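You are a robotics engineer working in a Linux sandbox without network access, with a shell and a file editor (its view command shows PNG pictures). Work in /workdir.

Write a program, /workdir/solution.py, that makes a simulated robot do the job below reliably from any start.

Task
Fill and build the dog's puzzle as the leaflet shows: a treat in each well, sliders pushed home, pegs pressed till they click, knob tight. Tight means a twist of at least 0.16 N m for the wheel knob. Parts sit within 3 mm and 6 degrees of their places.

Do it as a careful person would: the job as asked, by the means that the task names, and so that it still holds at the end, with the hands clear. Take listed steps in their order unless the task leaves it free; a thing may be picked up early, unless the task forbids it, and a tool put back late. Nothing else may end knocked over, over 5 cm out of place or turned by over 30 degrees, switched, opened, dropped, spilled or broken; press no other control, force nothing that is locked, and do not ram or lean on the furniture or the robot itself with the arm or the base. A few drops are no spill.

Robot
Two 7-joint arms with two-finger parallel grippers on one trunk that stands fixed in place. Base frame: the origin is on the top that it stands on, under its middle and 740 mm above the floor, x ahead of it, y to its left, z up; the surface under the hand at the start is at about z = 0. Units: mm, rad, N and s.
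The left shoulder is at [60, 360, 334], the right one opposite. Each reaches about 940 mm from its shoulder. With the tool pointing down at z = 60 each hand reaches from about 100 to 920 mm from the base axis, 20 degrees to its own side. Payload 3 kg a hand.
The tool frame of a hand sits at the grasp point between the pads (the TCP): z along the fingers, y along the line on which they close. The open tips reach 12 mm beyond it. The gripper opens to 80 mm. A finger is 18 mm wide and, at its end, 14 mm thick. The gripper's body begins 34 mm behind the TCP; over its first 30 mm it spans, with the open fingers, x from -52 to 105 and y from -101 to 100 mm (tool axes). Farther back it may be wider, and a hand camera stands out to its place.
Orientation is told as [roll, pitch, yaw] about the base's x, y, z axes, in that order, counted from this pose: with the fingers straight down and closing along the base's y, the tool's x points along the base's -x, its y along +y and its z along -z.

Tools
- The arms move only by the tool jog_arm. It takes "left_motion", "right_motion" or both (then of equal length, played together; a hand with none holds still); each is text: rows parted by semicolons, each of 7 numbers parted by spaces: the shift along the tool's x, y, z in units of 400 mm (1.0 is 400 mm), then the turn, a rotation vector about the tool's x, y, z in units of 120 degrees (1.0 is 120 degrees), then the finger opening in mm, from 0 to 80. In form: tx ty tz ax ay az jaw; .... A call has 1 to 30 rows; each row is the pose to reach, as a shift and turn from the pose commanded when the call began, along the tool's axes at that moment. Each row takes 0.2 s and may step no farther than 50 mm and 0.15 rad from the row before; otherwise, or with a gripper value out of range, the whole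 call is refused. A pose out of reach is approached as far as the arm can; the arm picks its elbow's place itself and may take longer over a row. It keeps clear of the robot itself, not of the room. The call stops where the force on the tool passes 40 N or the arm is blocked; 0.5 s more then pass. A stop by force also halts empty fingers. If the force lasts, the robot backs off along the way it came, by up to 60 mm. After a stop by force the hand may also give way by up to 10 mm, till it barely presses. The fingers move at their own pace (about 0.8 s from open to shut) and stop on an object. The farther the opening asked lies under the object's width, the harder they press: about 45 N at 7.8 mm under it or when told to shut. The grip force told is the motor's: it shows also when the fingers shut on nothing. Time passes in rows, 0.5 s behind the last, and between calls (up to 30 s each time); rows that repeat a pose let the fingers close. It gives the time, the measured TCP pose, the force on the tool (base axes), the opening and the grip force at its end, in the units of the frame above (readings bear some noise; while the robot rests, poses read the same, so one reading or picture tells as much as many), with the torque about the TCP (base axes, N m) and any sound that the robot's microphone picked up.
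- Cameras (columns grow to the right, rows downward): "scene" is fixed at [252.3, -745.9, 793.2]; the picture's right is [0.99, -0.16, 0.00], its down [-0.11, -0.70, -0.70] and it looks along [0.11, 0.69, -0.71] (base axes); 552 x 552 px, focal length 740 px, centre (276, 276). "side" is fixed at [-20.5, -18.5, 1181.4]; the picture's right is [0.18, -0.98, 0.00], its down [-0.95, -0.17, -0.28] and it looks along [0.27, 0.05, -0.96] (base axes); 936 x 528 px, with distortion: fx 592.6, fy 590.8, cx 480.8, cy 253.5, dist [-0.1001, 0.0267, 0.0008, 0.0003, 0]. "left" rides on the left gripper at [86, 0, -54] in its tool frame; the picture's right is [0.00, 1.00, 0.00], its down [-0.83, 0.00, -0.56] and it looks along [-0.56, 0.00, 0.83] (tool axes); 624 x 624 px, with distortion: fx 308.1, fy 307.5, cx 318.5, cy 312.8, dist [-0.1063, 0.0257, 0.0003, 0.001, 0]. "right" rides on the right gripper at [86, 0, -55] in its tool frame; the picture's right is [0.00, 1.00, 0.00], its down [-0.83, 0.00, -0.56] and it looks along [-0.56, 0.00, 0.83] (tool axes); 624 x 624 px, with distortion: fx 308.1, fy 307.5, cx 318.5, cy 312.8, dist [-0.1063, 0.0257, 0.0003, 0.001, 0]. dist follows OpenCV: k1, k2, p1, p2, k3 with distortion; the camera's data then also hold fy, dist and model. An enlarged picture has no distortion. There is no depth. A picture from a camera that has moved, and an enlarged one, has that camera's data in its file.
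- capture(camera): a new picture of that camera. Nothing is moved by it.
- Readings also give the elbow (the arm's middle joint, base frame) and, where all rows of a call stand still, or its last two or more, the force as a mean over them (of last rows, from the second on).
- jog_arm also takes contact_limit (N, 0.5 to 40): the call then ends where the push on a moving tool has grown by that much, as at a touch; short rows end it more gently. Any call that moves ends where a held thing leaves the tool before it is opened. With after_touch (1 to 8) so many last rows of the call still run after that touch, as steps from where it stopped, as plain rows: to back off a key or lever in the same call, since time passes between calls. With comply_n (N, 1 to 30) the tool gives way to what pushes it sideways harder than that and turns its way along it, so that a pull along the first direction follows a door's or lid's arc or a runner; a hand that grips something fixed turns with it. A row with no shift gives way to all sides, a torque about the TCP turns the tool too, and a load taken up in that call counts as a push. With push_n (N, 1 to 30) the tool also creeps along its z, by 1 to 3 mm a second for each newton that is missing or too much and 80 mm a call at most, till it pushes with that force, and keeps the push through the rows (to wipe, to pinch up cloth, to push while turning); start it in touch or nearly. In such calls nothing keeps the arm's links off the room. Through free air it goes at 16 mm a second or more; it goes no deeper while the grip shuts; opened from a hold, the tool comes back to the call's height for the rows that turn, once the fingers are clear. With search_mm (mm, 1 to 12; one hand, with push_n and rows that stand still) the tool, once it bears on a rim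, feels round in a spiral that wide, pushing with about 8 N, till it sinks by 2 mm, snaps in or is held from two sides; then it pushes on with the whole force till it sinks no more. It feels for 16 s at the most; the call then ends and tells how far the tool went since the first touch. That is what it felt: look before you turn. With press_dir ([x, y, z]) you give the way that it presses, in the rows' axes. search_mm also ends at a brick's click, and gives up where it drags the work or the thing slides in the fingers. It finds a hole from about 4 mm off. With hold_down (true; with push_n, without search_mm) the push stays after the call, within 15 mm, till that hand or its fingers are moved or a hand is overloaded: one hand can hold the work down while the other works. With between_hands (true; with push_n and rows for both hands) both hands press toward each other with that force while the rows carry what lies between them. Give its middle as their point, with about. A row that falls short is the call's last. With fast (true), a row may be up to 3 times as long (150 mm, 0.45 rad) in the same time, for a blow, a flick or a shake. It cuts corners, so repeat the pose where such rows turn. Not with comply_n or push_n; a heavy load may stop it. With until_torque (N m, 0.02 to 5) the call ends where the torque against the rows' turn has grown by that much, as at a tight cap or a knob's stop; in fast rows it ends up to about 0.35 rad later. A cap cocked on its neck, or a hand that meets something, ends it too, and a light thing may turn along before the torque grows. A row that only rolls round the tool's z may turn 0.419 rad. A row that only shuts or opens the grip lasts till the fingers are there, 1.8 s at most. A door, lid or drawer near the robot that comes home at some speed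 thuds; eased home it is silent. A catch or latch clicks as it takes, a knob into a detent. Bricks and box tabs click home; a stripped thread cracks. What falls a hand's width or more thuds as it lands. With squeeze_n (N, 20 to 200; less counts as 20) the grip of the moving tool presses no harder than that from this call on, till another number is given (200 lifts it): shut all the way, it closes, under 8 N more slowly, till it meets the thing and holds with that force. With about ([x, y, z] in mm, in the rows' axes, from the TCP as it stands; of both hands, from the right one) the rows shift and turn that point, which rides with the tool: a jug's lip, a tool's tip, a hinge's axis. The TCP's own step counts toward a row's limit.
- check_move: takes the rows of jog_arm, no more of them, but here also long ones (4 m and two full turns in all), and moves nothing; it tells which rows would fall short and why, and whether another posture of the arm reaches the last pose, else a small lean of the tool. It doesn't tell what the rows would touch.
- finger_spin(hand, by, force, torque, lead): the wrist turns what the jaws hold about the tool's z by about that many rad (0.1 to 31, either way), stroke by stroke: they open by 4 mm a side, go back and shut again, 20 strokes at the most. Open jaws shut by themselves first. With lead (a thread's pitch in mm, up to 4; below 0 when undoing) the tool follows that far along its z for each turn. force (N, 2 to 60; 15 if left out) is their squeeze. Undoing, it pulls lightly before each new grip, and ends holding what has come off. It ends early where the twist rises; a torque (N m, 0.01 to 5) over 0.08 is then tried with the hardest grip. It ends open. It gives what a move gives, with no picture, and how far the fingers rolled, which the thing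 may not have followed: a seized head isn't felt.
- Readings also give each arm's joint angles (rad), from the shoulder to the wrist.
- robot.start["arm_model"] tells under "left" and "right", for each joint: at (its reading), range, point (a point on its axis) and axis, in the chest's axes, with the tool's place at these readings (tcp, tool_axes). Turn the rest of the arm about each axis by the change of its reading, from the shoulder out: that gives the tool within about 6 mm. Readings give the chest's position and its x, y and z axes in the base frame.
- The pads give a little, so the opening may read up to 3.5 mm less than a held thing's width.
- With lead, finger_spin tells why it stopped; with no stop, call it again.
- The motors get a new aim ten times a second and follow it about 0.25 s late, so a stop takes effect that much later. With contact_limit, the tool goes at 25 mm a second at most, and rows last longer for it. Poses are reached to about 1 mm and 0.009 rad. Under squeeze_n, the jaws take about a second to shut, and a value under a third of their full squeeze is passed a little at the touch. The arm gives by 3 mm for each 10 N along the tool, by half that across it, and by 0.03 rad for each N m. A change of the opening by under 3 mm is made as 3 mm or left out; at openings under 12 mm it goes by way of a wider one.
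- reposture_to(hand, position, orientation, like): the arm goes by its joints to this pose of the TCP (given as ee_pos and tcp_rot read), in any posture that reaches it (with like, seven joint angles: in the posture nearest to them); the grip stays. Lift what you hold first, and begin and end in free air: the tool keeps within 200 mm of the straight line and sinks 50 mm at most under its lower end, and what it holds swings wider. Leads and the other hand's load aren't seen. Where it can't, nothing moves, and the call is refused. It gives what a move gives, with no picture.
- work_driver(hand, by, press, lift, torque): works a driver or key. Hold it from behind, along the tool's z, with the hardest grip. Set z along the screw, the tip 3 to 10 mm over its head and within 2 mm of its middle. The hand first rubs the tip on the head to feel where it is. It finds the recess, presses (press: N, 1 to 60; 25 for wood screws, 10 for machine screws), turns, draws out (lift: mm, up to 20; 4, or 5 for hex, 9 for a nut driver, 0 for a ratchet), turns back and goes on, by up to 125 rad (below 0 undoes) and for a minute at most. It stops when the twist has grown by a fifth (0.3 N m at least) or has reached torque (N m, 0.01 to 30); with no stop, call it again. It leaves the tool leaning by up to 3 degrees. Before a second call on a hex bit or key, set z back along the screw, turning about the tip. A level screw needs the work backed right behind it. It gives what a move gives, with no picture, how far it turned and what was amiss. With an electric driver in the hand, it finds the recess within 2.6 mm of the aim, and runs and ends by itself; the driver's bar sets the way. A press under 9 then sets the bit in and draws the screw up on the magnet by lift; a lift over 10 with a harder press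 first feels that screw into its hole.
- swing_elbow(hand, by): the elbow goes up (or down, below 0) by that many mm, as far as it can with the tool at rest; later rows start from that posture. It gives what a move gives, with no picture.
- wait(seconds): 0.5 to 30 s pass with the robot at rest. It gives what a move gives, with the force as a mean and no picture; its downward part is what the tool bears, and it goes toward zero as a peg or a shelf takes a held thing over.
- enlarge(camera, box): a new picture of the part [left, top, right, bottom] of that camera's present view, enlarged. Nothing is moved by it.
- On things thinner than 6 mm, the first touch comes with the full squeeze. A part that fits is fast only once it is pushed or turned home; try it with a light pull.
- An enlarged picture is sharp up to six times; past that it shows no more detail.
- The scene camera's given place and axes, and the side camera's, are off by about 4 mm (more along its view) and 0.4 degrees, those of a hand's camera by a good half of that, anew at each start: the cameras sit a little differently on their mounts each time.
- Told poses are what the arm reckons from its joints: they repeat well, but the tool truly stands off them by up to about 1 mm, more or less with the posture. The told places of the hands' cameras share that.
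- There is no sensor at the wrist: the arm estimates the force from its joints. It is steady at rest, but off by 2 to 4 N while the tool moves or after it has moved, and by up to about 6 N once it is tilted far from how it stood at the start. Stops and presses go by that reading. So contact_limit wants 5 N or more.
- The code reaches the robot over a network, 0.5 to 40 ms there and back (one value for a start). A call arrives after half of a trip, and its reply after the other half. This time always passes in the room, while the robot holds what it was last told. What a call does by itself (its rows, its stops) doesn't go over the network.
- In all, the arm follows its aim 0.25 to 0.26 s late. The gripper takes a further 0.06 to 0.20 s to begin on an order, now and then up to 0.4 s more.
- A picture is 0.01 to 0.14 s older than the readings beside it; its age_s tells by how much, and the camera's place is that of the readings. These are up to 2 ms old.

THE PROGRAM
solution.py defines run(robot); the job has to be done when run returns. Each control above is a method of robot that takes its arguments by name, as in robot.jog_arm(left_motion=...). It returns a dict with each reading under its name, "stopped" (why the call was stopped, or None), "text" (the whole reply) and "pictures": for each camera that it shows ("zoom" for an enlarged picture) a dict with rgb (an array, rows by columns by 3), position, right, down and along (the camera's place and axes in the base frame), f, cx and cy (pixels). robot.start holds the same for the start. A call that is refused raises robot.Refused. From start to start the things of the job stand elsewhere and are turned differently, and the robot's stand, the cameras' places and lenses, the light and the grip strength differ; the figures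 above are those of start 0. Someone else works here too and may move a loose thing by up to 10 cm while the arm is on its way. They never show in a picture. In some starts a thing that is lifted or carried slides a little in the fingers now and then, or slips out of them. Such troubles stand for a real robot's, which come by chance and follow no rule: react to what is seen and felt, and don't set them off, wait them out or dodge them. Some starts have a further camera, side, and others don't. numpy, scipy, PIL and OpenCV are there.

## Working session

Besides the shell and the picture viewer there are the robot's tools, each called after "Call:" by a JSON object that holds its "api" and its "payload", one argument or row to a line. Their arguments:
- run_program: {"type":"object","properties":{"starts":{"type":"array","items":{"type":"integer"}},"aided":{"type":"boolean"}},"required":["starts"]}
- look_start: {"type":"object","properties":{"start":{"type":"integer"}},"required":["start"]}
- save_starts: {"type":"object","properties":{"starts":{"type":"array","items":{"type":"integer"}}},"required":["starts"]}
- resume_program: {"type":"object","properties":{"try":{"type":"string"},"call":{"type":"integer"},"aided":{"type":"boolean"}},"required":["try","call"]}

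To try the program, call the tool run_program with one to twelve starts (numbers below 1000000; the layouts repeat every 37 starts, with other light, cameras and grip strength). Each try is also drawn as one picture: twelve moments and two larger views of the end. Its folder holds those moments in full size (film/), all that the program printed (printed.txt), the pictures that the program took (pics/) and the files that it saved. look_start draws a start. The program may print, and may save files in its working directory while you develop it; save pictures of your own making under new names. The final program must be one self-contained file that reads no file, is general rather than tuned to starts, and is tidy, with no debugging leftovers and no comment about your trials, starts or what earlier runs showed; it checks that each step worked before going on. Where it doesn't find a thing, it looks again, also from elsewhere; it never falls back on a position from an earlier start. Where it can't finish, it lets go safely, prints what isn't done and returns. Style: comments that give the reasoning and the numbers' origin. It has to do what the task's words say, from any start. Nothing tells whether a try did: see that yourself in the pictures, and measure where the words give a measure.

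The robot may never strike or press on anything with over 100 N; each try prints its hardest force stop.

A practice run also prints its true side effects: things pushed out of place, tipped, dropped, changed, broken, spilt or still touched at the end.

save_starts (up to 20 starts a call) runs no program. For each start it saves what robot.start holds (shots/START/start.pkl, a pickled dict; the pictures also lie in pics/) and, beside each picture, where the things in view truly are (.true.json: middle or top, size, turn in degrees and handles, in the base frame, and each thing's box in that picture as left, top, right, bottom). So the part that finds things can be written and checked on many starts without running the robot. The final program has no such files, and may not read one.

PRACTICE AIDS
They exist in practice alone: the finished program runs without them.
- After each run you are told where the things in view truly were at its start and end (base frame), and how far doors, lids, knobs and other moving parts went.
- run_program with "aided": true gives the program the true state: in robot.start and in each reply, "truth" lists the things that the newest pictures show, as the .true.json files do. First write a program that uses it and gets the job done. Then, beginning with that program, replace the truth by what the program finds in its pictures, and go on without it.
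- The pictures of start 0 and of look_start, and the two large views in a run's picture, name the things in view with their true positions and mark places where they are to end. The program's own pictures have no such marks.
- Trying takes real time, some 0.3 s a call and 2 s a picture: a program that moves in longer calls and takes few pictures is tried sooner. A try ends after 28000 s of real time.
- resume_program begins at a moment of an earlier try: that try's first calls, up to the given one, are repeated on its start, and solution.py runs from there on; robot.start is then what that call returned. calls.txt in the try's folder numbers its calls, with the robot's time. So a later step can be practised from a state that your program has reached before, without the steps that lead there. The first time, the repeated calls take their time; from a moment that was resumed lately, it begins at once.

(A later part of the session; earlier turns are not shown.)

```bash
cd /workdir; cat src/i_worker.py
```

```text
# ---------------------------------------------------------------------------------------------
# Looking round, travelling, taking and setting down
# ---------------------------------------------------------------------------------------------

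# TCP x, y (for the left hand), z and lean for looking over the table. A lean of 0.6 points the
# camera straight down. The first sees a whole half; the others see behind and between things.
LOOKOUTS = [(540, 370, 420, 0.45), (470, 600, 340, 0.5), (420, 0, 360, 0.35),
            (330, 620, 260, 0.75), (600, 150, 340, 0.3), (400, 60, 300, 0.75)]
# Heights to travel at, and insets (see Arm.corners). The knob's top is at 89, the leaflet's at 245.
AIRWAYS = [(0, 0), (90, 0), (130, 0), (180, 0), (130, 0.4), (260, 0), (260, 0.4), (330, 0.8)]
IN_THE_OPEN = np.array([420.0, 0.0, 0.0])  # away from the shoulders, the mast and the leaflet
SURE, LIKELY = 0.45, 0.3  # a part in plain view scores over 0.5, a look-alike up to 0.4
GUARD = 8.0  # N; the force reading is off by up to 4 N while the tool moves


class Worker:
    """Both hands, what they have seen, and the moves that every step is made of."""

    def __init__(self, robot):
        self.link = Link(robot)
        self.hands = [Hand(self.link, name) for name in ("left", "right")]
        self.active = self.hands[0]  # one hand works at a time, while the other is parked
        self.scene = Scene()
        self.refused = []  # stances that turned out not to work

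    def planner(self, *without):
        return Planner(self.scene, self.hands, self.refused, without)

    # Travelling

    def ways(self, hand, goal, lowest):
        """The corners of the ways that clear everything, the lowest first, or of the least bad."""
        if self.scene.board is None:
            yield hand.corners(goal, AIRWAYS[-1][0], 0)
            return
        relief = Relief(self.scene.bodies())
        points = [HAND_BODY, finger_points(0, max(hand.gap, 40))]
        points = np.vstack(points + ([np.vstack(hand.load.bodies())[::4]] if hand.load else []))
        if apart(hand.aim, goal.middle) > 150:  # things may have been moved into a long way
            lowest = max(lowest, 130)
        best, least = None, math.inf
        for height, inset in dict.fromkeys((max(z, lowest), inset) for z, inset in AIRWAYS):
            corners = hand.corners(goal, height, inset)
            positions, axes = map(np.array, zip(*hand.route(corners, 0.15)))
            # Fast rows cut corners, so the way needs more headroom than its ends have.
            ends = np.minimum(*(np.linalg.norm(positions - end, axis=1)
                                for end in (hand.aim, goal.middle)))
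            lack = relief.lowest(positions, axes, points)[1] + np.minimum(ends / 3, 15)
            fault = max(0, (lack - positions[:, 2]).max())
            fault += 30 * (hand.chain.solve(positions[::3], axes[::3])[1].min() < 0)
            if fault < least:
                best, least = corners, fault
            if not fault:
                yield corners
        if least:
            yield best

    def course(self, hand, goal, jaw, lowest, then):
        """Rows to the goal, and whether the robot can run them and go on to the poses after."""
        for corners in self.ways(hand, goal, lowest):
            poses = [(*pose, jaw) for pose in hand.route(corners, 0.7)]
            if not hand.falls_short(poses + [(pose.middle, pose.axes, jaw) for pose in then]):
                return poses, True
        return poses, False

    def fly(self, hand, goal, jaw=None, lowest=0, then=(), insist=False):
        """Goes to a pose through free air. Tells whether the robot can."""
        hand.raise_elbow()
        jaw = hand.jaw if jaw is None else jaw
        poses, possible = self.course(hand, goal, jaw, lowest, then)
        leaving = apart(hand.aim, goal.middle) > 100
        if (hand.twist > 0.7 and not possible) or (hand.twist > 1.5 and leaving):
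            self.rise(hand, 180)
            self.rise(hand, 280, UP + level(heading(IN_THE_OPEN - hand.aim)))
            hand.untwist()
            hand.parked = False
            poses, possible = self.course(hand, goal, jaw, lowest, then)
        if possible or insist:
            hand.parked = False
            stopped = hand.play(poses, fast=True)["stopped"]
            if stopped and not insist:
                raise Trouble(f"the {hand.name} hand was stopped on its way: {stopped}")
        return possible

    def park(self, hand):
        """Out to its own side and above the leaflet, clear of the other arm."""
        if not hand.parked:
            goal = Pose(*hand.pose_at((420, 0.9 * hand.side, 350, 0, 0)))
            self.fly(hand, goal, lowest=200, insist=True)
            hand.parked = np.linalg.norm(hand.position - goal.middle) < 100

    def travel(self, hand, goal, jaw=None, lowest=0, then=()):
        self.park(self.hands[hand is self.hands[0]])
        self.active = hand
        return self.fly(hand, goal, jaw, lowest, then)

    def approach(self, stance, jaw=None):
        """Goes to the height above a stance. One that doesn't get there isn't tried again."""
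        self.refused.append(stance)
        if not self.travel(stance.hand, stance.above, jaw, then=[stance.tool, *stance.onward]):
            return False
        self.refused.pop()
        return True

    def home_in(self, choose, look, jaw=None):
        """Goes above the chosen stance, looks and chooses anew, till the hand is above it already.

        Gives that stance, or None when there is none to choose.
        """
        looker = None
        for _ in range(30):
            stance = choose()
            if stance is None or (stance.hand is looker and stance.is_near()):
                return stance
            if self.approach(stance, jaw):
                looker = stance.hand if look(stance.hand) else None
                if not looker:
                    self.refused.append(stance)
        return None

    def rise(self, hand, height, way=UP):
        if hand.aim[2] < height:
            hand.go(hand.aim + (height - hand.aim[2]) * way, step=35)

    def lower(self, stance, clear):
        """Comes down into a stance, feeling its way below the clear height.

        Gives how far above it the hand stays. Guarded rows run at 25 mm/s, so with the arm's
        lag and give a touch ends below 35 N.
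        """
        hand, tool = stance.hand, stance.tool
        poses = hand.straight(stance.at(hand.aim[2]), tool.axes)
        clear = hand.aim[2] if stance.slanting else np.clip(clear, tool.middle[2] + 5, hand.aim[2])
        heights = np.linspace(hand.aim[2], clear, math.ceil((hand.aim[2] - clear) / 25) + 1)
        poses += [(stance.at(height), tool.axes, hand.jaw) for height in heights[1:]]
        if hand.play(poses)["stopped"] or OUT_OF_REACH == hand.go(
                tool.middle, tool.axes, step=5, touching=True, contact_limit=GUARD)["stopped"]:
            self.refused.append(stance)
            raise Trouble(f"the {hand.name} hand can't come down there")
        return hand.position[2] - tool.middle[2]

    # Looking

    def lookout(self, hand, number, shift=0.0):
        x, y, z, lean = LOOKOUTS[number]
        goal = Pose(np.array([x - shift, hand.side * y, z]), attitude(0, lean))
        return self.travel(hand, goal, 80, lowest=min(z, 330))

    def viewpoint(self, point, unlike=()):
        """Brings a camera to look steeply down on a point, from close by and from a new side."""
        axes = [attitude(yaw, lean) for yaw in YAWS for lean in (0.3, 0.6)]

        def choose():
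            planner, places = self.planner(), [point + 25 * UP] * len(axes)
            return handiest(
                stance for hand in self.hands
                for stance in filter(None, planner.stances(hand, places, axes, 0, 50, 80))
                if all(apart(stance.above.to_base(hand.seat), eye) > 60 for eye in unlike))

        if not self.home_in(choose, lambda hand: True, jaw=50):
            raise Impasse("no hand gets a close view")
        return self.active

    def over_board(self, hand):
        """200 mm above the board a camera sees all of it."""
        away = self.scene.board.middle - hand.chain.shoulder
        radius = np.clip(math.hypot(*away[:2]), 380, 720)
        for shy in (0, 30, 60):  # a radius nearer the middle of the reach, should the arm balk
            goal = hand.pose_at((radius + np.sign(550 - radius) * shy, heading(away), 200, 0, 0))
            if self.travel(hand, Pose(*goal), None if hand.load else 80, lowest=200):
                break

    def get_bearings(self, attempt):
        """Gauges both cameras and finds the table, the board, the obstacles and the parts."""
        views = []
        for hand, number in zip([*self.hands, self.hands[1]], (0, 0, 2)):
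            if not self.lookout(hand, number, shift=25.0 * (attempt % 4)):
                raise Trouble(f"the {hand.name} hand doesn't get a view of the table")
            views.append(hand.look(gauge=number == 0))
        self.scene.find_table(views)
        self.scene.find_board(views)
        self.scene.find_fixtures(views)
        self.take_stock(self.active, views[-1])
        for hand in self.hands[::-1]:
            for number in (0, 1):
                if self.lookout(hand, number):
                    self.take_stock(hand, hand.look())
        for hand in self.hands:  # parts close to the mast and the shoulders
            for number in (5, 3):
                if any(map(self.scene.missing, KINDS.values())) and self.lookout(hand, number):
                    self.take_stock(hand, hand.look())

    def take_stock(self, hand, view, on_board=False, least=SURE):
        """Forgets what is gone from a view, and looks closely at what may be a missing part."""
        scene = self.scene
        scene.forget_gone(view)
        if on_board:
            scene.note_fallen_treats(view)
        for kind in KINDS.values():
            places = scene.sightings(view, kind, on_board) if scene.missing(kind) > 0 else []
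            for place in places[:scene.missing(kind) + 2]:
                if scene.missing(kind) > 0:
                    thing = locate(hand.zoom(view, place, kind.shape), kind, place,
                                   scene.floors(place), least)
                    if thing and not scene.twin(thing):
                        scene.loose.append(thing)

    def search(self, kind, thorough):
        """Looks from more and more places, and on the board too, till one more such part shows."""
        missing = self.scene.missing(kind)

        def shows_one(hand, least=SURE):
            self.take_stock(hand, hand.look(), True, least)
            return self.scene.missing(kind) < missing

        if shows_one(self.active):
            return
        self.over_board(self.active)
        with contextlib.suppress(Trouble):  # were it moved, its parts would pass for loose ones
            self.see_board(self.active)
        if shows_one(self.active):
            return
        rounds = [((0, 2, 1), SURE), ((3, 4, 5), SURE), ((0, 2), LIKELY)]
        for numbers, least in rounds if thorough else rounds[:1]:
            for hand in sorted(self.hands, key=lambda hand: hand.parked):
                if any(self.lookout(hand, number) and shows_one(hand, least) for number in numbers):
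                    return

    def see_board(self, hand):
        """Measures the board with this hand's camera, which cancels most of the arm's error.

        Gives the view, or None if the hand had to go up to find the board again. A good fit
        scores about 0.8; a weak one counts only if it confirms what is known.
        """
        scene, view = self.scene, hand.look()
        board, score = scene.fit_board([view], scene.board, hand.covers())
        change = board.seen_from(scene.board)
        confirms = np.linalg.norm(change.middle) < 2.5 and abs(change.yaw) < 0.02
        if score > (0.35 if confirms else 0.5):
            scene.board = board
            return view
        self.over_board(hand)
        scene.find_board([hand.look()], hand.covers())
        return None

    def see_load(self, hand, view):
        """Measures how the load sits, as it can slide and turn. Tells whether it was seen."""
        thing, y = hand.carried, hand.axes[:, 1]
        shape, zoom = thing.kind.shape, hand.zoom(view, thing.pose.middle, thing.kind.shape)
        # A treat is soft: it shows as thin as the pads stand apart, which give by 0.8 mm.
        thinner = max(0, 1 - (hand.gap + 0.8) / hand.width) if shape is TREAT else 0
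        squash = np.eye(3) - thinner * np.outer(y, y)
        before = Pose(thing.pose.middle, squash @ thing.pose.axes)
        sight = unit(before.middle - view.camera.middle)
        across = shifts(2 * np.cross(y, sight), 0.4 * y)
        pose, score = fit([zoom], shape, before, across, (3, 1.5))
        # Its depth and tilt hardly show, so they are changed only for a plainly better fit.
        deep = across + shifts(3 * sight)
        free = deep + swings(0.1 * y)
        trials = [(pose, deep), (pose, free)]
        if np.linalg.norm(pose.middle - before.middle) > 1.5 or score < 0.5:
            trials += [(before.moved(np.r_[-slide * UP, swing * y]), free)
                       for slide, swing in ((5, 0), (0, 0.3), (0, -0.3))]
        for start, freedom in trials:
            trial = fit([zoom], shape, start, freedom, (5, 1.5))
            pose, score = trial if trial[1] > score + 0.04 else (pose, score)
        if score > 0.25:
            axes = Rotation.from_matrix(np.linalg.solve(squash, pose.axes)).as_matrix()
            hand.load = Thing(thing.kind, Pose(pose.middle, axes).seen_from(hand.tool))
        return score > 0.25

    def see_again(self, hand, thing):
        view = hand.look()
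        self.take_stock(hand, view)
        if thing in self.scene.loose:
            self.scene.loose.remove(thing)
            place = thing.pose.middle
            seen = locate(hand.zoom(view, place, thing.kind.shape), thing.kind, place,
                          self.scene.floors(place), LIKELY, thing.pose)
            if seen and not self.scene.twin(seen):
                thing.pose = seen.pose
                self.scene.loose.append(thing)
                return
        raise Trouble(f"the {thing.kind.name} is no longer where it was seen")

    # Taking and setting down

    def take(self, thing, goal):
        """Picks a thing up, for a goal if it has one. Gives the hand, and any stopover."""
        looker = None  # the hand that has just had a close look at the thing
        for _ in range(50):
            planner = self.planner(thing)
            plan = (goal and planner.plan(thing, goal)) or planner.rescue(thing)
            if not plan:
                if looker:
                    break
                looker = self.viewpoint(thing.pose.middle)
            elif plan.grip.hand is not looker or not plan.grip.is_near():
                if not self.approach(plan.grip, min(80, plan.grip.width + APPROACH)):
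                    continue
                looker = plan.grip.hand
            else:
                self.grip(plan, thing)
                return looker, plan.stop
            self.see_again(looker, thing)
        raise Impasse(f"no hand can take the {thing.kind.name} where it lies")

    def grip(self, plan, thing):
        stance, hand, name = plan.grip, plan.grip.hand, thing.kind.name
        hand.jaw = min(80, stance.width + APPROACH)
        short = self.lower(stance, thing.top + 20)
        self.scene.loose.remove(thing)
        if short > 2:
            self.refused.append(stance)
            self.rise(hand, stance.hover, stance.way_out)
            raise Trouble(f"the fingers met something on their way down to the {name}")
        # A treat is food: it gets the lightest squeeze that there is.
        hand.go(jaw=0, touching=True, squeeze_n=20 if name == "treat" else 40)
        gap = hand.gap
        hand.width = max(gap, stance.width)
        # The pads give by up to 3.5 mm; any other opening means a miss or a wrong hold.
        if not (-4 < gap - stance.width < 1.5 if plan.square else gap > 10):
            self.refused.append(stance)
            self.let_go(stance)
            raise Trouble(f"the fingers stopped at {gap:.0f} mm, not on the {name}")
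        middle = hand.tool.to_own(thing.pose.middle) * [1, 0, 1]  # closing has centred it
        hand.load = Thing(thing.kind, Pose(middle, stance.tool.axes.T @ thing.pose.axes))
        self.rise(hand, stance.hover + 10, stance.way_out)

    def bring(self, hand, goal_now, on_board):
        """Carries the load to above its goal and gives the stance to put it there."""
        name = hand.load.kind.name

        def choose():
            planner, terms = self.planner(), (hand, hand.load, hand.width, goal_now())
            return handiest(planner.puts(*terms) or planner.puts(*terms, eased=True))

        def look(_hand):
            view = self.see_board(hand) if on_board else hand.look()
            if view and not self.see_load(hand, view) and on_board:
                raise Misfit(f"the {name} is not made out between the fingers")
            return view

        put = self.home_in(choose, look)
        if not put:
            raise Misfit(f"the {name} can't be put there as it is held")
        return put

    def let_go(self, stance):
        hand = stance.hand
        hand.load = None
        hand.go(jaw=min(80, hand.width + RELEASE), touching=True)
        self.rise(hand, stance.hover, stance.way_out)

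    def set_down(self, hand, planned=None):
        """Puts the load on the table: at its planned stopover, else wherever and however it can."""
        kind = hand.load.kind
        stops = list(self.planner().stopovers(kind, math.pi, hand.position))
        stops += [replace(stop, slack=15, slop=math.pi, leans=(0, 0)) for stop in stops]
        for stop in filter(None, [planned, *stops]):
            with contextlib.suppress(Misfit):
                put = self.bring(hand, lambda stop=stop: stop, on_board=False)
                break
        else:
            raise Trouble(f"there is no place to set the {kind.name} down")
        self.lower(put, put.tool.middle[2] + 15)
        pose = hand.carried.pose
        axes = pose.axes if stop.tilt else turn_z(pose.yaw if kind.period else 0)
        self.let_go(put)
        thing = Thing(kind, kind.resting(pose.middle, axes, 0))
        self.scene.loose.append(thing)
        self.see_again(hand, thing)
        return thing

    def make_room(self, thing):
        """Moves a part aside, if one keeps the hands from this thing."""
        def distance(other):
            return apart(other.pose.middle, thing.pose.middle)

        near = sorted((other for other in self.scene.loose if 0 < distance(other) < 150),
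                      key=distance)
        for count, other in enumerate(near, 1):
            if self.planner(thing, *near[:count]).rescue(thing):
                self.set_down(*self.take(other, None))
                return

    def recover(self):
        """After trouble, frees the hand at work and lifts it straight up out of harm's way."""
        hand = self.active
        hand.track()
        if not hand.load and hand.gap > hand.jaw + 5:
            hand.go(jaw=min(80, hand.gap + RELEASE), touching=True)
        self.rise(hand, 160)
```

```bash
cd /workdir; cat src/j_job.py
```

```text
# ---------------------------------------------------------------------------------------------
# The leaflet's steps
# ---------------------------------------------------------------------------------------------

TRIES = 12
KNOB_TORQUE = 0.25  # N m: the 0.16 asked for, and half as much again for the reading's error
KNOB_RUN = 2 * math.pi * 8 / KNOB_PITCH  # rad, from the thread's start down to the collar
KNOB_SPIN = 7.5  # rad a call: three strokes of the wrist
HANDLE = 13.0  # from a slider's middle to the end of its handle


class Job(Worker):
    """Does the leaflet's steps and checks each of them."""

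    def __init__(self, robot):
        super().__init__(robot)
        self.mishaps = (Trouble, robot.Refused, np.linalg.LinAlgError, cv2.error)
        self.fast = set()  # the places whose parts were felt to go on, in or under something
        self.screwed = 0.0  # how far the knob has been turned on its thread
        self.done, self.doubtful = set(), set()

    # Putting a part in

    def goal(self, place, attempt):
        board, shape = self.scene.board, place.kind.shape
        goal = Goal(board.to_base(place.entry), board.yaw if place.kind.period else None)
        if shape is TREAT:
            # The fingers don't fit into a well, so a treat is let go in the well's mouth, or
            # between the lips of a channel, and falls the rest. It lands in the middle only
            # if it is level then, and if the camera has had its top in sight.
            goal.slack, goal.give, goal.leans = BOARD_TOP + 8 - WELL_FLOOR, 0.12, (-0.3, 1.1)
            goal.either_end = attempt > 2  # better on its head than not in the well at all
        elif shape is PEG:
            goal.slack = 1.5
        elif shape is KNOB:  # the wrist has to turn it about its own axis
            goal.leans, goal.slop, goal.give = (0, 0), 0.04, 0.02
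        return goal

    def fetch(self, place, attempt):
        """Gives a hand that holds the place's part in a way that suits the place."""
        if self.active.load:
            return self.active
        kind, goal = place.kind, self.goal(place, attempt)
        things = [thing for thing in self.scene.loose if thing.kind is kind]
        if not things:
            raise Trouble(f"no {kind.name} is to be seen")
        plans = [self.planner(thing).plan(thing, goal, direct_only=True) for thing in things]
        thing = things[np.argmin([plan.cost if plan else math.inf for plan in plans])]
        for _ in range(4):
            try:
                hand, stop = self.take(thing, goal)
            except Impasse:
                self.make_room(thing)
                raise
            if stop is None:
                return hand
            thing = self.set_down(hand, stop)
        raise Trouble(f"the {kind.name} can't be turned the right way")

    def insert(self, hand, place, attempt):
        put = self.bring(hand, lambda: self.goal(place, attempt), on_board=True)
        shape, seat = place.kind.shape, put.tool.middle[2]
        if shape is KNOB and np.linalg.norm(hand.load.pose.middle[:2]) > 2.5:
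            raise Misfit("the knob sits too far off the wrist's axis")
        short = self.lower(put, seat + max(0, place.rim - hand.load.carried_by(put.tool).foot) + 4)
        # Where a part has met the rim, a light push in a spiral finds the way in. That would
        # dent a treat, and it can turn the wheel, which therefore gets a new look first. The
        # knob goes only 3 mm over the post, too little to tell, so it always feels its way.
        if shape is KNOB or (short > 1.5 and shape is not TREAT
                             and (shape is not WHEEL or attempt)):
            hand.go(hold=1, push_n=8, search_mm=3.5, press_dir=(hand.aim_axes.T @ -UP).tolist())
            short = hand.position[2] - seat
        if short > (1.2 if shape is TREAT else 2.0):  # a treat that touches the rim would tumble
            raise Trouble(f"the {place.kind.name} stays {short:.1f} mm above its seat")
        self.scene.placed[place.name], hand.load = place.thing(place.entry), None
        if shape is KNOB:  # half a turn makes the thread take before the fingers let go
            self.screwed = hand.spin(math.pi, KNOB_TORQUE)[0]
        elif shape in (WHEEL, COLLAR):
            self.fast.add(place.name)
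        self.let_go(put)

    # Checking a part

    def stands_proud(self, place):
        """Whether a peg or the knob has yet to go down; its height is open till then."""
        return self.scene.placed[place.name].foot > place.home[2] + 1

    def likeliest(self, place, view):
        """The part's pose by colour, along what freedom it has in its place; None if not found."""
        pose, kind = self.scene.placed[place.name].pose, place.kind
        twists, materials = [np.zeros(6)], kind.materials
        points = kind.shape.rings[-1] * [0.75, 0.75, 1]
        if kind.shape is WHEEL:  # the board and a treat show through its window
            twists = [np.r_[0, 0, 0, 0.05 * step * UP] for step in range(-63, 63)]
            points = 0.8 * WHEEL.window + 0.2 * WHEEL.window.mean(0)
            materials = ("teal", "black", *SHADED_TREAT)
        elif kind.shape is SLIDER:
            twists = [np.r_[0, y - pose.middle[1], 0, 0, 0, 0] for y in range(-70, 64, 2)]
            points = 0.85 * SLIDER.hull[::8]
        poses = [pose.moved(twist).carried_by(self.scene.board) for twist in twists]
        shares = share(view, np.array([pose.to_base(points) for pose in poses]), *materials)
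        best = np.argmax(shares - 0.001 * np.abs(twists) @ [1, 1, 1, WINDOW, WINDOW, WINDOW])
        return poses[best] if shares[best] > 0.3 else None

    def inspect(self, place, hand, view, covers):
        """The part's pose in the board's frame, if this view shows it in its place."""
        scene, shape = self.scene, place.kind.shape
        believed = scene.placed[place.name].pose
        if shape is TREAT:
            return believed if scene.shows_treat(view, place) else None
        start = self.likeliest(place, view)
        if not start:
            return None
        zoom = hand.zoom(view, start.middle, shape)
        freedom = shifts(2 * X_AXIS, 2 * Y_AXIS) + (swings(0.1 * UP) if shape is SLIDER else [])
        pose, score = fit([zoom], shape, start, freedom, (5, 2), covers, above=BOARD_TOP + 0.5)
        if shape is WHEEL:
            pose = fit_window(zoom, pose, covers)[0]
        pose = pose.seen_from(scene.board)
        # A part that sits too high also seems shifted, by half as much, to a slanting camera.
        off = np.linalg.norm((pose.middle - believed.middle)[:1 if shape is SLIDER else 2])
        return pose if score > 0.3 and off < (6 if self.stands_proud(place) else 2.5) else None

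    def measure(self, place):
        """The part's pose in the board's frame, or None if two clear views don't show it there."""
        scene, shape = self.scene, place.kind.shape
        thing = scene.placed[place.name]
        face = thing.pose.to_base(WHEEL.window if shape is WHEEL else 0.75 * shape.rings[-1])
        hand, eyes, misses = self.active, [], 0
        while misses < 2:
            if len(eyes) > 5:
                raise Trouble(f"the {place.name} is hidden from all sides")
            middle = scene.board.to_base(face.mean(0))
            sight = hand.eye - middle
            if eyes or not np.linalg.norm(sight[:2]) < sight[2] < 280:
                hand = self.viewpoint(middle, eyes)
            eyes.append(hand.eye)
            view, covers = self.see_board(hand), scene.higher_than(thing.top)
            if view and view.shows(scene.board.to_base(face), covers) > 0.7:
                pose = self.inspect(place, hand, view, covers)
                if pose:
                    return pose
                misses += 1
        return None

    def check(self, place):
        """The part's pose in the board's frame. One that isn't there has to be searched for,
        unless it is held fast: to pull at that would lift the board."""
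        pose = self.measure(place)
        self.doubtful.discard(place.name)
        if not pose and place.name not in self.fast:
            del self.scene.placed[place.name]
            raise Trouble(f"the {place.name} is not seen in its place")
        if not pose:
            self.doubtful.add(place.name)
        return pose or self.scene.placed[place.name].pose

    # Bringing a part home

    def reach_with_fingers(self, place, ways):
        """Brings shut fingers above the start of the best of the straight ways over a part.

        ways() gives the TCP's starts, its ends and the tool's axes, where the board now is.
        """
        def choose():
            planner, (*ends, axes) = self.planner(self.scene.placed[place.name]), ways()
            pairs = [pair for hand in self.hands for pair in
                     zip(*(planner.stances(hand, row, axes, 0, 0, 0.5) for row in ends))]
            return handiest(replace(start, cost=start.cost + end.cost, onward=(end.tool,))
                            for start, end in pairs if start and end)

        stance = self.home_in(choose, self.see_board, jaw=0)
        if not stance:
            raise Impasse(f"no hand reaches the {place.name}")
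        return stance, stance.onward[0].middle

    def push_home(self, place, seen):
        """Pushes a slider by its handle from behind, which leaves it free to follow its rails."""
        x, tips = place.home[0], BOARD_TOP + 14.5  # over the lips, and 12 mm down the handle

        def ways():
            board = self.scene.board
            axes = np.array([attitude(board.yaw + quarter * math.pi / 2, lean)
                             for quarter in range(4) for lean in GRIP_LEANS[[0, 1, 2, 3, 6]]])
            pads = np.einsum("nij,mj->nmi", axes, box((-9, 9), (-14, 14), spread(-9, 12)))
            heights = tips - pads[..., 2].min(1)
            bearing = pads[..., 2] + heights[:, None] < BOARD_TOP + SLIDER.height
            lead = np.where(bearing, pads @ board.axes[:, 1], -np.inf).max(1)
            return *(board.to_base(np.column_stack([0 * lead + x, y - HANDLE - lead, heights]))
                     for y in (seen.middle[1] - 5, SLIDER_HOME)), axes

        start, end = self.reach_with_fingers(place, ways)
        hand, forward = start.hand, self.scene.board.axes[:, 1]
        if self.lower(start, start.tool.middle[2] + 18) > 2:
            raise Trouble(f"the fingers met something behind the {place.name}")
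        self.fast.add(place.name)
        # The board itself slides at 8 N, so the last stretch is slow and ends at a touch.
        if apart(start.tool.middle, end) > 8:
            hand.go(end - 4 * forward, step=5, touching=True, contact_limit=GUARD)
        hand.go(end + 1.2 * forward, step=1, touching=True, contact_limit=5)
        reached = SLIDER_HOME + min(0, (hand.position - end) @ forward)
        self.scene.placed[place.name] = place.thing((x, reached, BOARD_TOP))
        hand.go(hand.aim - 5 * forward)
        self.rise(hand, start.hover)

    def press_home(self, place):
        """Presses a peg on its top till it clicks."""
        def ways():
            leans = np.tile(GRIP_LEANS[:3], len(YAWS))
            axes = np.array([attitude(YAWS[k // 3], lean) for k, lean in enumerate(leans)])
            tips = np.array([[-9.0 * (lean > 0), 0, 12] for lean in leans])  # what touches first
            top = self.scene.board.to_base(place.entry + PEG.height * UP)
            start = top - np.einsum("nij,nj->ni", axes, tips)
            return start + 2 * UP, start - 6 * UP, axes

        start, end = self.reach_with_fingers(place, ways)
        hand = start.hand
        if self.lower(start, start.tool.middle[2] + 12) > 2:
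            raise Trouble(f"the {place.name} stands too high to be in its hole")
        # The arm gives under the push, so each deeper aim adds about 6 N, up to the 40 N stop.
        # It also slips aside, which cocks the peg: the aim yields to that, at 1.5 mm for 10 N.
        aim, idle = end.copy(), hand.force
        for _ in range(8):
            reply = hand.go(aim, step=1.5, touching=True)
            clicked = "snap" in reply["text"]
            if clicked or reply["stopped"]:
                break
            aim = aim + np.clip(0.15 * (hand.force - idle), -1, 1) * [1, 1, 0] - 2.5 * UP
        # A peg that is down, without the click being heard now, has clicked before.
        if clicked or hand.position[2] < end[2] + 2:
            self.scene.placed[place.name] = place.thing(place.home)
        else:  # it stands askew, and may yield to a push from another side
            self.refused.append(start)
        if clicked:
            self.fast.add(place.name)
        self.rise(hand, start.hover)

    def regrip(self, place, foot):
        """Brings open fingers straight down past the knob, round a part that is on the post."""
        stack = [thing for thing in self.scene.placed.values()
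                 if apart(thing.pose.middle, POST) < 5 and thing.foot > place.home[2] - 1]

        def choose():
            grips = self.planner(*stack).grips(place.thing(foot).carried_by(self.scene.board))
            return next((grip for grip in grips if grip.tool.axes[2, 2] < -0.999), None)

        grip = self.home_in(choose, self.see_board, jaw=2 * KNOB.radius + APPROACH)
        if not grip:
            raise Impasse(f"no hand reaches the {place.name} from straight above")
        if self.lower(grip, POST_TOP + 35) > 2:
            raise Trouble(f"the fingers met something beside the {place.name}")
        grip.hand.width = 2 * KNOB.radius + 2
        return grip

    def turn_wheel(self, place, seen):
        grip = self.regrip(place, place.home)
        hand = grip.hand
        hand.go(jaw=0, touching=True, squeeze_n=20)
        hand.go(axes=turn_z(-seen.yaw) @ hand.aim_axes, touching=True)
        self.let_go(grip)

    def tighten(self, place):
        """Screws the knob down its thread till the twist rises.

        One that gets stiff before half of its run sits askew, and one that never does has not
        taken the thread: either is taken off again.
        """
        grip = self.regrip(place, np.mean([place.home, place.entry], 0))
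        hand, stiff = grip.hand, False
        hand.go(touching=True, squeeze_n=200)  # the last turn needs the hardest grip
        while not stiff and self.screwed < 1.5 * KNOB_RUN:
            self.screwed += KNOB_SPIN  # counted beforehand, should the call be broken off
            rolled, stiff = hand.spin(KNOB_SPIN, KNOB_TORQUE)
            self.screwed += max(rolled, 0 if stiff else math.pi) - KNOB_SPIN
        if stiff and self.screwed > KNOB_RUN / 2:
            self.scene.placed[place.name] = place.thing(place.home)
            self.fast.add(place.name)
            self.let_go(grip)
            return
        for _ in range(4):
            self.screwed = max(0.0, self.screwed - abs(hand.spin(-31.0, 2 * KNOB_TORQUE)[0]))
            if hand.gap < grip.width + 1:  # undoing ends with the fingers shut on what came off
                knob = self.scene.placed.pop(place.name).carried_by(self.scene.board)
                hand.load, hand.jaw = Thing(knob.kind, knob.pose.seen_from(hand.tool)), 0.0
                raise Misfit("the knob did not run down its thread")
        raise Trouble("the knob neither gets tight nor comes off")

    def correction(self, place, seen):
        """What a part that is on the board still needs, or None."""
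        shape = place.kind.shape
        if shape is SLIDER and seen.middle[1] < SLIDER_HOME - 1.8:  # the camera errs by 1 mm
            return lambda: self.push_home(place, seen)
        if shape is WHEEL and abs(seen.yaw) > 0.05:  # half of the 6 degrees allowed
            return lambda: self.turn_wheel(place, seen)
        if self.stands_proud(place):
            return lambda: self.press_home(place) if shape is PEG else self.tighten(place)
        return None

    # The whole job

    def fill(self, place, attempt):
        """One step of the leaflet, taken up wherever an earlier attempt left it."""
        scene, kind = self.scene, place.kind
        if attempt == TRIES // 2 and not self.active.load:  # something may have been misread
            scene.loose.clear()
            self.get_bearings(1)
        if place.name not in scene.placed and not self.active.load:
            at_hand = any(thing.kind is kind for thing in scene.loose)
            if not at_hand or (attempt and scene.missing(kind) > 0):  # one may have been dropped
                self.search(kind, thorough=not at_hand)
        if place.name not in scene.placed:
            self.insert(self.fetch(place, attempt), place, attempt)
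        for _ in range(3):
            correction = self.correction(place, self.check(place))
            if not correction:
                return
            correction()
        raise Trouble(f"the {place.name} is not home yet")

    def persist(self, what, step):
        """Runs a step till it works, and tells if it did. Each new attempt looks anew."""
        for attempt in range(TRIES):
            if attempt % 4 == 0:  # what the arms refuse depends on the posture they come from
                self.refused.clear()
            try:
                step(attempt)
                return True
            except Impasse as trouble:
                print(f"{what}: {trouble}")
                self.refused.clear()
                self.tidy_up(unload=False, park=attempt % 2 == 1)
            except self.mishaps as trouble:
                print(f"{what}: {trouble}")
                self.tidy_up(unload=isinstance(trouble, Misfit) or attempt % 3 == 2)
        return False

    def tidy_up(self, unload, park=False):
        for _ in range(3):
            try:
                self.recover()
                if unload and self.active.load:
                    self.set_down(self.active)
                if park:
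                    self.park(self.active)
                return
            except self.mishaps as trouble:
                print(trouble)

    def work(self):
        """Goes through the leaflet, then looks once more at all that can still be seen."""
        if not self.persist("looking round", self.get_bearings):
            return
        in_sight = [place for place in PLACES if place.kind.shape not in (TREAT, COLLAR)]
        for place in PLACES + in_sight:
            self.done.discard(place.name)
            if self.persist(place.name, lambda attempt, place=place: self.fill(place, attempt)):
                self.done.add(place.name)
            elif place.name not in self.fast:  # the later steps would shut a gap in
                return

    def withdraw(self):
        self.tidy_up(unload=True)
        for hand in sorted(self.hands, key=lambda hand: hand is not self.active):
            with contextlib.suppress(*self.mishaps):
                self.park(hand)

    def report(self):
        left = [place.name for place in PLACES if place.name not in self.done]
        print("Not done: " + ", ".join(left) if left else "The puzzle is filled and built.")
        if self.doubtful:
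            print("Felt to go home, but not seen there: " + ", ".join(sorted(self.doubtful)))


def run(robot):
    job = Job(robot)
    try:
        job.work()
    finally:
        job.withdraw()
        job.report()
```

```bash
cd /workdir; cat src/a_head.py src/b_motion.py
```

```text
"""Fills and builds the dog's treat puzzle in the order of its leaflet.

Units are mm, rad, N and s. Things are found with the two hand cameras only, since the fixed
cameras stand too far off for fits of a millimetre and the side camera may be missing.
"""
import contextlib
import math
import re
from dataclasses import dataclass, replace

import cv2
import numpy as np
from scipy import ndimage
from scipy.spatial.transform import Rotation

UP = np.array([0.0, 0.0, 1.0])


class Trouble(Exception):
    """A step did not go as planned; the caller looks again and tries anew."""


class Impasse(Trouble):
    """No stance is left that an arm reaches from its present posture."""


class Misfit(Trouble):
    """A hand holds its load in a way that won't do; it has to be set down and taken again."""


# ---------------------------------------------------------------------------------------------
# Small geometry
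# ---------------------------------------------------------------------------------------------

FINGERS_DOWN = np.diag([-1.0, 1.0, -1.0])  # the tool's axes at roll = pitch = yaw = 0


def turn(rotvec):
    return Rotation.from_rotvec(rotvec).as_matrix()


def rotvec_of(matrix):
    return Rotation.from_matrix(matrix).as_rotvec()


def angle_between(axes, other):
    return np.linalg.norm(rotvec_of(axes.T @ other))


def turn_z(angle):
    c, s = math.cos(angle), math.sin(angle)
    return np.array([[c, -s, 0.0], [s, c, 0.0], [0.0, 0.0, 1.0]])


def attitude(yaw, lean=0.0):
    """Tool axes with the closing line level. A lean above 0 raises the camera's side."""
    c, s = math.cos(lean), math.sin(lean)
    return turn_z(yaw) @ np.array([[c, 0.0, s], [0.0, 1.0, 0.0], [-s, 0.0, c]]) @ FINGERS_DOWN


def yaw_and_lean(axes):
    yaw = math.atan2(-axes[0, 1], axes[1, 1])
    along = turn_z(-yaw) @ axes[:, 2]
    return yaw, math.atan2(-along[0], -along[2])


def wrap(angle, period=2 * math.pi):
    return (angle + period / 2) % period - period / 2


def unit(vector):
    return np.asarray(vector, float) / np.linalg.norm(vector)


def level(angle):
    """The level direction at this angle from the base's x."""
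    return np.array([math.cos(angle), math.sin(angle), 0.0])


def heading(vector):
    return math.atan2(vector[1], vector[0])


def apart(a, b):
    """Distance as seen from above."""
    return math.hypot(a[0] - b[0], a[1] - b[1])


# ---------------------------------------------------------------------------------------------
# The arms
# ---------------------------------------------------------------------------------------------

WRIST = 207.0  # from the TCP back to the wrist, by the arm model
OUT_OF_REACH = "out of reach"


class Chain:
    """One arm's kinematics, from robot.start["arm_model"], for many poses at a time."""

    def __init__(self, model, chest):
        self.at = np.array(model["at"])
        self.limits = np.array(model["range"])
        self.points = np.array(model["point"]) + chest
        self.axes = np.array([unit(axis) for axis in model["axis"]])
        self.tcp = np.array(model["tcp"]) + chest
        self.tool = Rotation.from_matrix(np.array(model["tool_axes"]).T).as_matrix()
        self.shoulder = self.points[1]
        self.sense = np.sign(self.axes[0, 2])  # the two arms count their roll joints oppositely

    def forward(self, joints):
        """TCP, tool axes, and a point on and the direction of each joint's axis."""
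        count = len(joints)
        spin, shift = np.tile(np.eye(3), (count, 1, 1)), np.zeros((count, 3))
        points, axes = np.zeros((count, 7, 3)), np.zeros((count, 7, 3))
        for i in range(7):
            points[:, i] = spin @ self.points[i] + shift
            axes[:, i] = spin @ self.axes[i]
            spin = spin @ turn(np.outer(joints[:, i] - self.at[i], self.axes[i]))
            shift = points[:, i] - spin @ self.points[i]
        return spin @ self.tcp + shift, spin @ self.tool, points, axes

    def solve(self, positions, axes):
        """Elbow-up joints for these poses, and how far they stay from the limits (rad).

        The third joint is held at 0, which keeps the elbow at its highest. A pose that is
        not reached gets a margin of -1.
        """
        positions, axes = np.reshape(positions, (-1, 3)), np.reshape(axes, (-1, 3, 3))
        wrists = positions - WRIST * axes[:, :, 2]
        bearing = np.arctan2(wrists[:, 1] - self.shoulder[1], wrists[:, 0] - self.shoulder[0])
        yaws = np.arctan2(-axes[:, 0, 1], axes[:, 1, 1])
        middle = self.limits[6].mean()
        joints = np.tile([0.0, 0.2, 0.0, 2.2, 0.0, 0.8, 0.0], (len(positions), 1))
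        joints[:, 0] = self.sense * bearing
        joints[:, 6] = wrap(self.sense * (bearing - yaws) - middle) + middle
        free = [0, 1, 3, 4, 5, 6]
        for _ in range(14):
            tcp, tool, points, lines = self.forward(joints)
            miss = np.hstack([(positions - tcp) / 300, rotvec_of(axes @ tool.transpose(0, 2, 1))])
            jacobian = np.concatenate([np.cross(lines, tcp[:, None] - points) / 300, lines], 2)
            jacobian = jacobian[:, free]
            normal = jacobian @ jacobian.transpose(0, 2, 1) + 1e-3 * np.eye(6)
            step = np.linalg.solve(normal, jacobian @ miss[:, :, None])[:, :, 0]
            joints[:, free] += step / np.maximum(1, np.abs(step).max(1) / 0.5)[:, None]
        margin = np.minimum(joints - self.limits[:, 0], self.limits[:, 1] - joints).min(1)
        # An elbow under 0.55 rad is close to stretched (0.47), where the arm turns sluggish.
        margin = np.minimum(margin, joints[:, 3] - 0.55)
        return joints, np.where(np.linalg.norm(miss, axis=1) < 0.004, margin, -1.0)

    def strain(self, joints):
        """How likely the robot is to balk at these postures: 0 for easy ones, about 1 for bad.

        The bounds are where check_move begins to object: the wrist close to the mast or to the
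        other arm's shoulder, bent across the forearm, or rolled far round while it reaches over
        to the other side, where the robot swings the elbow into the mast to spare the last joint.
        """
        tcp, _, points, _ = self.forward(joints)
        arm = np.stack([points[:, [3, 5]].mean(1), points[:, 5], points[:, 6], tcp], 1)[..., :2]
        mast = np.linalg.norm(arm, axis=2).min(1)
        other = np.linalg.norm(arm[:, 1:3] - self.shoulder[:2] * [1, -1], axis=2).min(1)
        across = np.interp(joints[:, 0], (0.3, 0.8), (0, 1))
        return (np.interp(mast, (60, 130), (1, 0)) + np.interp(other, (195, 245), (1, 0))
                + np.interp(abs(joints[:, 4]), (1.0, 2.0), (0, 0.6))
                + np.interp(joints[:, 6], (-2.6, -1.9), (1, 0)) * across)


class Arm:
    """Moves one hand to poses in the base frame and keeps track of what it was told."""

    def __init__(self, link, name):
        self.link, self.name = link, name
        start = link.robot.start
        self.chain = Chain(start["arm_model"][name], np.array(start["chest position"]))
        self.jaw = float(np.clip(self.gap, 0, 80))
        self.aim, self.aim_axes = self.position, self.axes
        self.unsure = False

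    def read(self, key):
        return self.link.readings[f"{self.name}_{key}"]

    @property
    def position(self):
        return np.array(self.read("ee_pos"), float)

    @property
    def axes(self):
        return Rotation.from_euler("xyz", self.read("tcp_rot")).as_matrix() @ FINGERS_DOWN

    @property
    def gap(self):
        return self.read("finger_gap")

    @property
    def force(self):
        return np.array(self.read("contact_force"), float)

    @property
    def joints(self):
        return np.array(self.read("joint angles"), float)

    @property
    def twist(self):
        """How far the shoulder or the wrist is turned out of the posture that plans assume."""
        return max(abs(self.joints[2]), abs(self.joints[4]) - 0.8)

    def rows(self, poses):
        """The poses as text. check_move needs the turns to run on past half a turn, unwrapped."""
        lines, last = [], np.zeros(3)
        for position, axes, jaw in poses:
            shift = self.aim_axes.T @ (position - self.aim) / 400
            swing = rotvec_of(self.aim_axes.T @ axes)
            if np.linalg.norm(swing - last) > math.pi:
                swing -= 2 * math.pi * unit(swing)
            last = swing
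            row = (*shift, *swing / math.radians(120), jaw)
            lines.append(" ".join(f"{value:.6f}" for value in row))
        return {f"{self.name}_motion": "; ".join(lines)}

    def track(self, share=1.0):
        """Rows count from the commanded pose, which isn't told: estimate it from readings."""
        self.aim = self.aim + share * (self.position - self.aim)
        self.aim_axes = turn(share * rotvec_of(self.axes @ self.aim_axes.T)) @ self.aim_axes

    def call(self, tool, **arguments):
        """A tool that moves this hand by itself."""
        reply = self.link.call(tool, hand=self.name, **arguments)
        self.track()
        self.unsure = True
        return reply

    def play(self, poses, touching=False, **options):
        """Runs the poses as rows. The reply's "stopped" also tells if the arm fell short."""
        for first in range(0, len(poses), 30):
            part = poses[first:first + 30]
            reply = dict(self.link.call("jog_arm", **self.rows(part), **options))
            self.aim, self.aim_axes, self.jaw = part[-1]
            missed = (np.linalg.norm(self.position - self.aim) > 1.5
                      or angle_between(self.axes, self.aim_axes) > 0.03)
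            if missed and OUT_OF_REACH in reply["text"]:
                reply["stopped"] = reply["stopped"] or OUT_OF_REACH
            if reply["stopped"] or "push_n" in options or "comply_n" in options:
                self.track()
                self.unsure = True
            elif not touching:
                # In free air a reading scatters by about 0.4 mm round the commanded pose.
                strayed = np.linalg.norm(self.position - self.aim) > 1.2
                self.track(1.0 if self.unsure or strayed else 0.3)
                self.unsure = False
            if reply["stopped"]:
                break
        return reply

    def straight(self, position=None, axes=None, jaw=None, step=40.0, swing=0.14):
        """Poses along a straight line from the aim, in steps of at most step and swing."""
        position = self.aim if position is None else np.asarray(position, float)
        spin = np.zeros(3) if axes is None else rotvec_of(axes @ self.aim_axes.T)
        jaw = self.jaw if jaw is None else jaw
        shift = position - self.aim
        count = max(1, math.ceil(max(np.linalg.norm(shift) / step, np.linalg.norm(spin) / swing)))
        return [(self.aim + shift * k / count, turn(spin * k / count) @ self.aim_axes, jaw)
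                for k in range(1, count + 1)]

    def go(self, position=None, axes=None, jaw=None, step=40.0, hold=0, **options):
        poses = self.straight(position, axes, jaw, step)
        return self.play(poses + poses[-1:] * hold, **options)

    def polar(self, position, axes, joints):
        """A pose as the wrist's radius and bearing from the shoulder, height, roll and lean."""
        yaw, lean = yaw_and_lean(axes)
        away = position - WRIST * axes[:, 2] - self.chain.shoulder
        roll = -self.chain.sense * joints[6]  # roughly; it tells which way round the wrist is
        return np.array([math.hypot(away[0], away[1]), heading(away), position[2],
                         roll + wrap(yaw - heading(away) - roll), lean])

    def pose_at(self, polar):
        radius, bearing, height, roll, lean = polar
        axes = attitude(bearing + roll, lean)
        position = self.chain.shoulder + radius * level(bearing) + WRIST * axes[:, 2]
        position[2] = height
        return position, axes

    def corners(self, goal, height, inset):
        """The corners of a way to the goal: up, round the shoulder at this height, and down.

        Going round the shoulder keeps the wrist within its turn and the elbow from folding
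        shut, which it does with the wrist nearer than about 320 mm. The inset (rad) swings the
        corners forward, away from the mast, and stands the tool upright between them.
        """
        ends = [self.polar(self.aim, self.aim_axes, self.joints),
                self.polar(goal.middle, goal.axes, self.chain.solve(goal.middle, goal.axes)[0][0])]
        vias = [end.copy() for end in ends if height]
        for via in vias:
            via[0], via[2] = np.clip(via[0], 340, 770), max(via[2], height)
            if inset:
                via[1], via[4] = via[1] - np.clip(via[1], -inset, inset), 0
        return [ends[0], *vias, ends[1]]

    def route(self, corners, pace):
        """Poses through the corners; pace is the share of the longest fast rows."""
        poses = []
        if abs(self.aim_axes[2, 1]) > 0.03:  # the corners have the closing line level
            poses = [pose[:2] for pose in self.straight(*self.pose_at(corners[0]))]
        for a, b in zip(corners, corners[1:]):
            change = b - a
            angle = math.hypot(change[1] + change[3], change[4])
            swing = WRIST * math.hypot((change[1] + change[3]) * max(abs(a[4]), abs(b[4])),
                                       change[4])
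            length = math.hypot(change[0], change[1] * max(a[0], b[0]), change[2]) + swing
            count = math.ceil(max(length / 150, angle / 0.45) / pace - 0.02)
            poses += [self.pose_at(a + change * k / count) for k in range(1, count + 1)]
        return poses or [self.pose_at(corners[-1])]

    def falls_short(self, poses):
        """Whether check_move, which also knows the robot's own body, objects to these poses."""
        picks = np.unique(np.linspace(0, len(poses) - 1, 30).astype(int))
        reply = self.link.robot.check_move(**self.rows([poses[k] for k in picks]))
        return "fall short" in reply["text"]

    def raise_elbow(self):
        """The elbow drifts sideways over many moves; it is put back up before it gets far."""
        joints, margin = self.chain.solve(self.position, self.axes)
        if margin[0] > 0.03:
            elbows = self.chain.forward(np.array([joints[0], self.joints]))[2][:, 3]
            if np.linalg.norm(elbows[0] - elbows[1]) > 110:
                self.call("swing_elbow", by=float(elbows[0][2] - elbows[1][2]))

    def untwist(self):
        """Goes by the joints into the elbow-up posture, high over the table and straight ahead.

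        The robot refuses to change its posture by much at once, so this takes small steps:
        first up, then round, then the wrist. The upper arm keeps a slant, as its roll can't be
        steered while it stands upright. Steps that would sweep low over the table are left out.
        """
        slant = math.copysign(0.35, self.joints[1])
        home = np.array([0, slant, 0, 1.5, 0, math.pi - 1.5 - slant, 0])
        for group, floor in (([1, 3], self.position[2] - 20), ([0, 2], 300), ([4, 5, 6], 300)):
            start, goal = self.joints, self.joints
            goal[group] = home[group]
            steps = np.linspace(start, goal, math.ceil(abs(goal - start).max() / 0.4) + 1)[1:]
            for joints, position, axes in zip(steps, *self.chain.forward(steps)[:2]):
                orientation = Rotation.from_matrix(axes @ FINGERS_DOWN).as_euler("xyz")
                with contextlib.suppress(self.link.robot.Refused):  # the next step may get through
                    if position[2] > min(floor, 300) and self.call(
                            "reposture_to", position=position.tolist(),
                            orientation=orientation.tolist(), like=joints.tolist())["stopped"]:
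                        raise Trouble(f"the {self.name} arm met something while it untwisted")


class Link:
    """The robot, with its latest readings."""

    def __init__(self, robot):
        self.robot = robot
        self.readings = dict(robot.start)

    def call(self, tool, **arguments):
        reply = getattr(self.robot, tool)(**arguments)
        self.readings.update(reply)
        return reply
```

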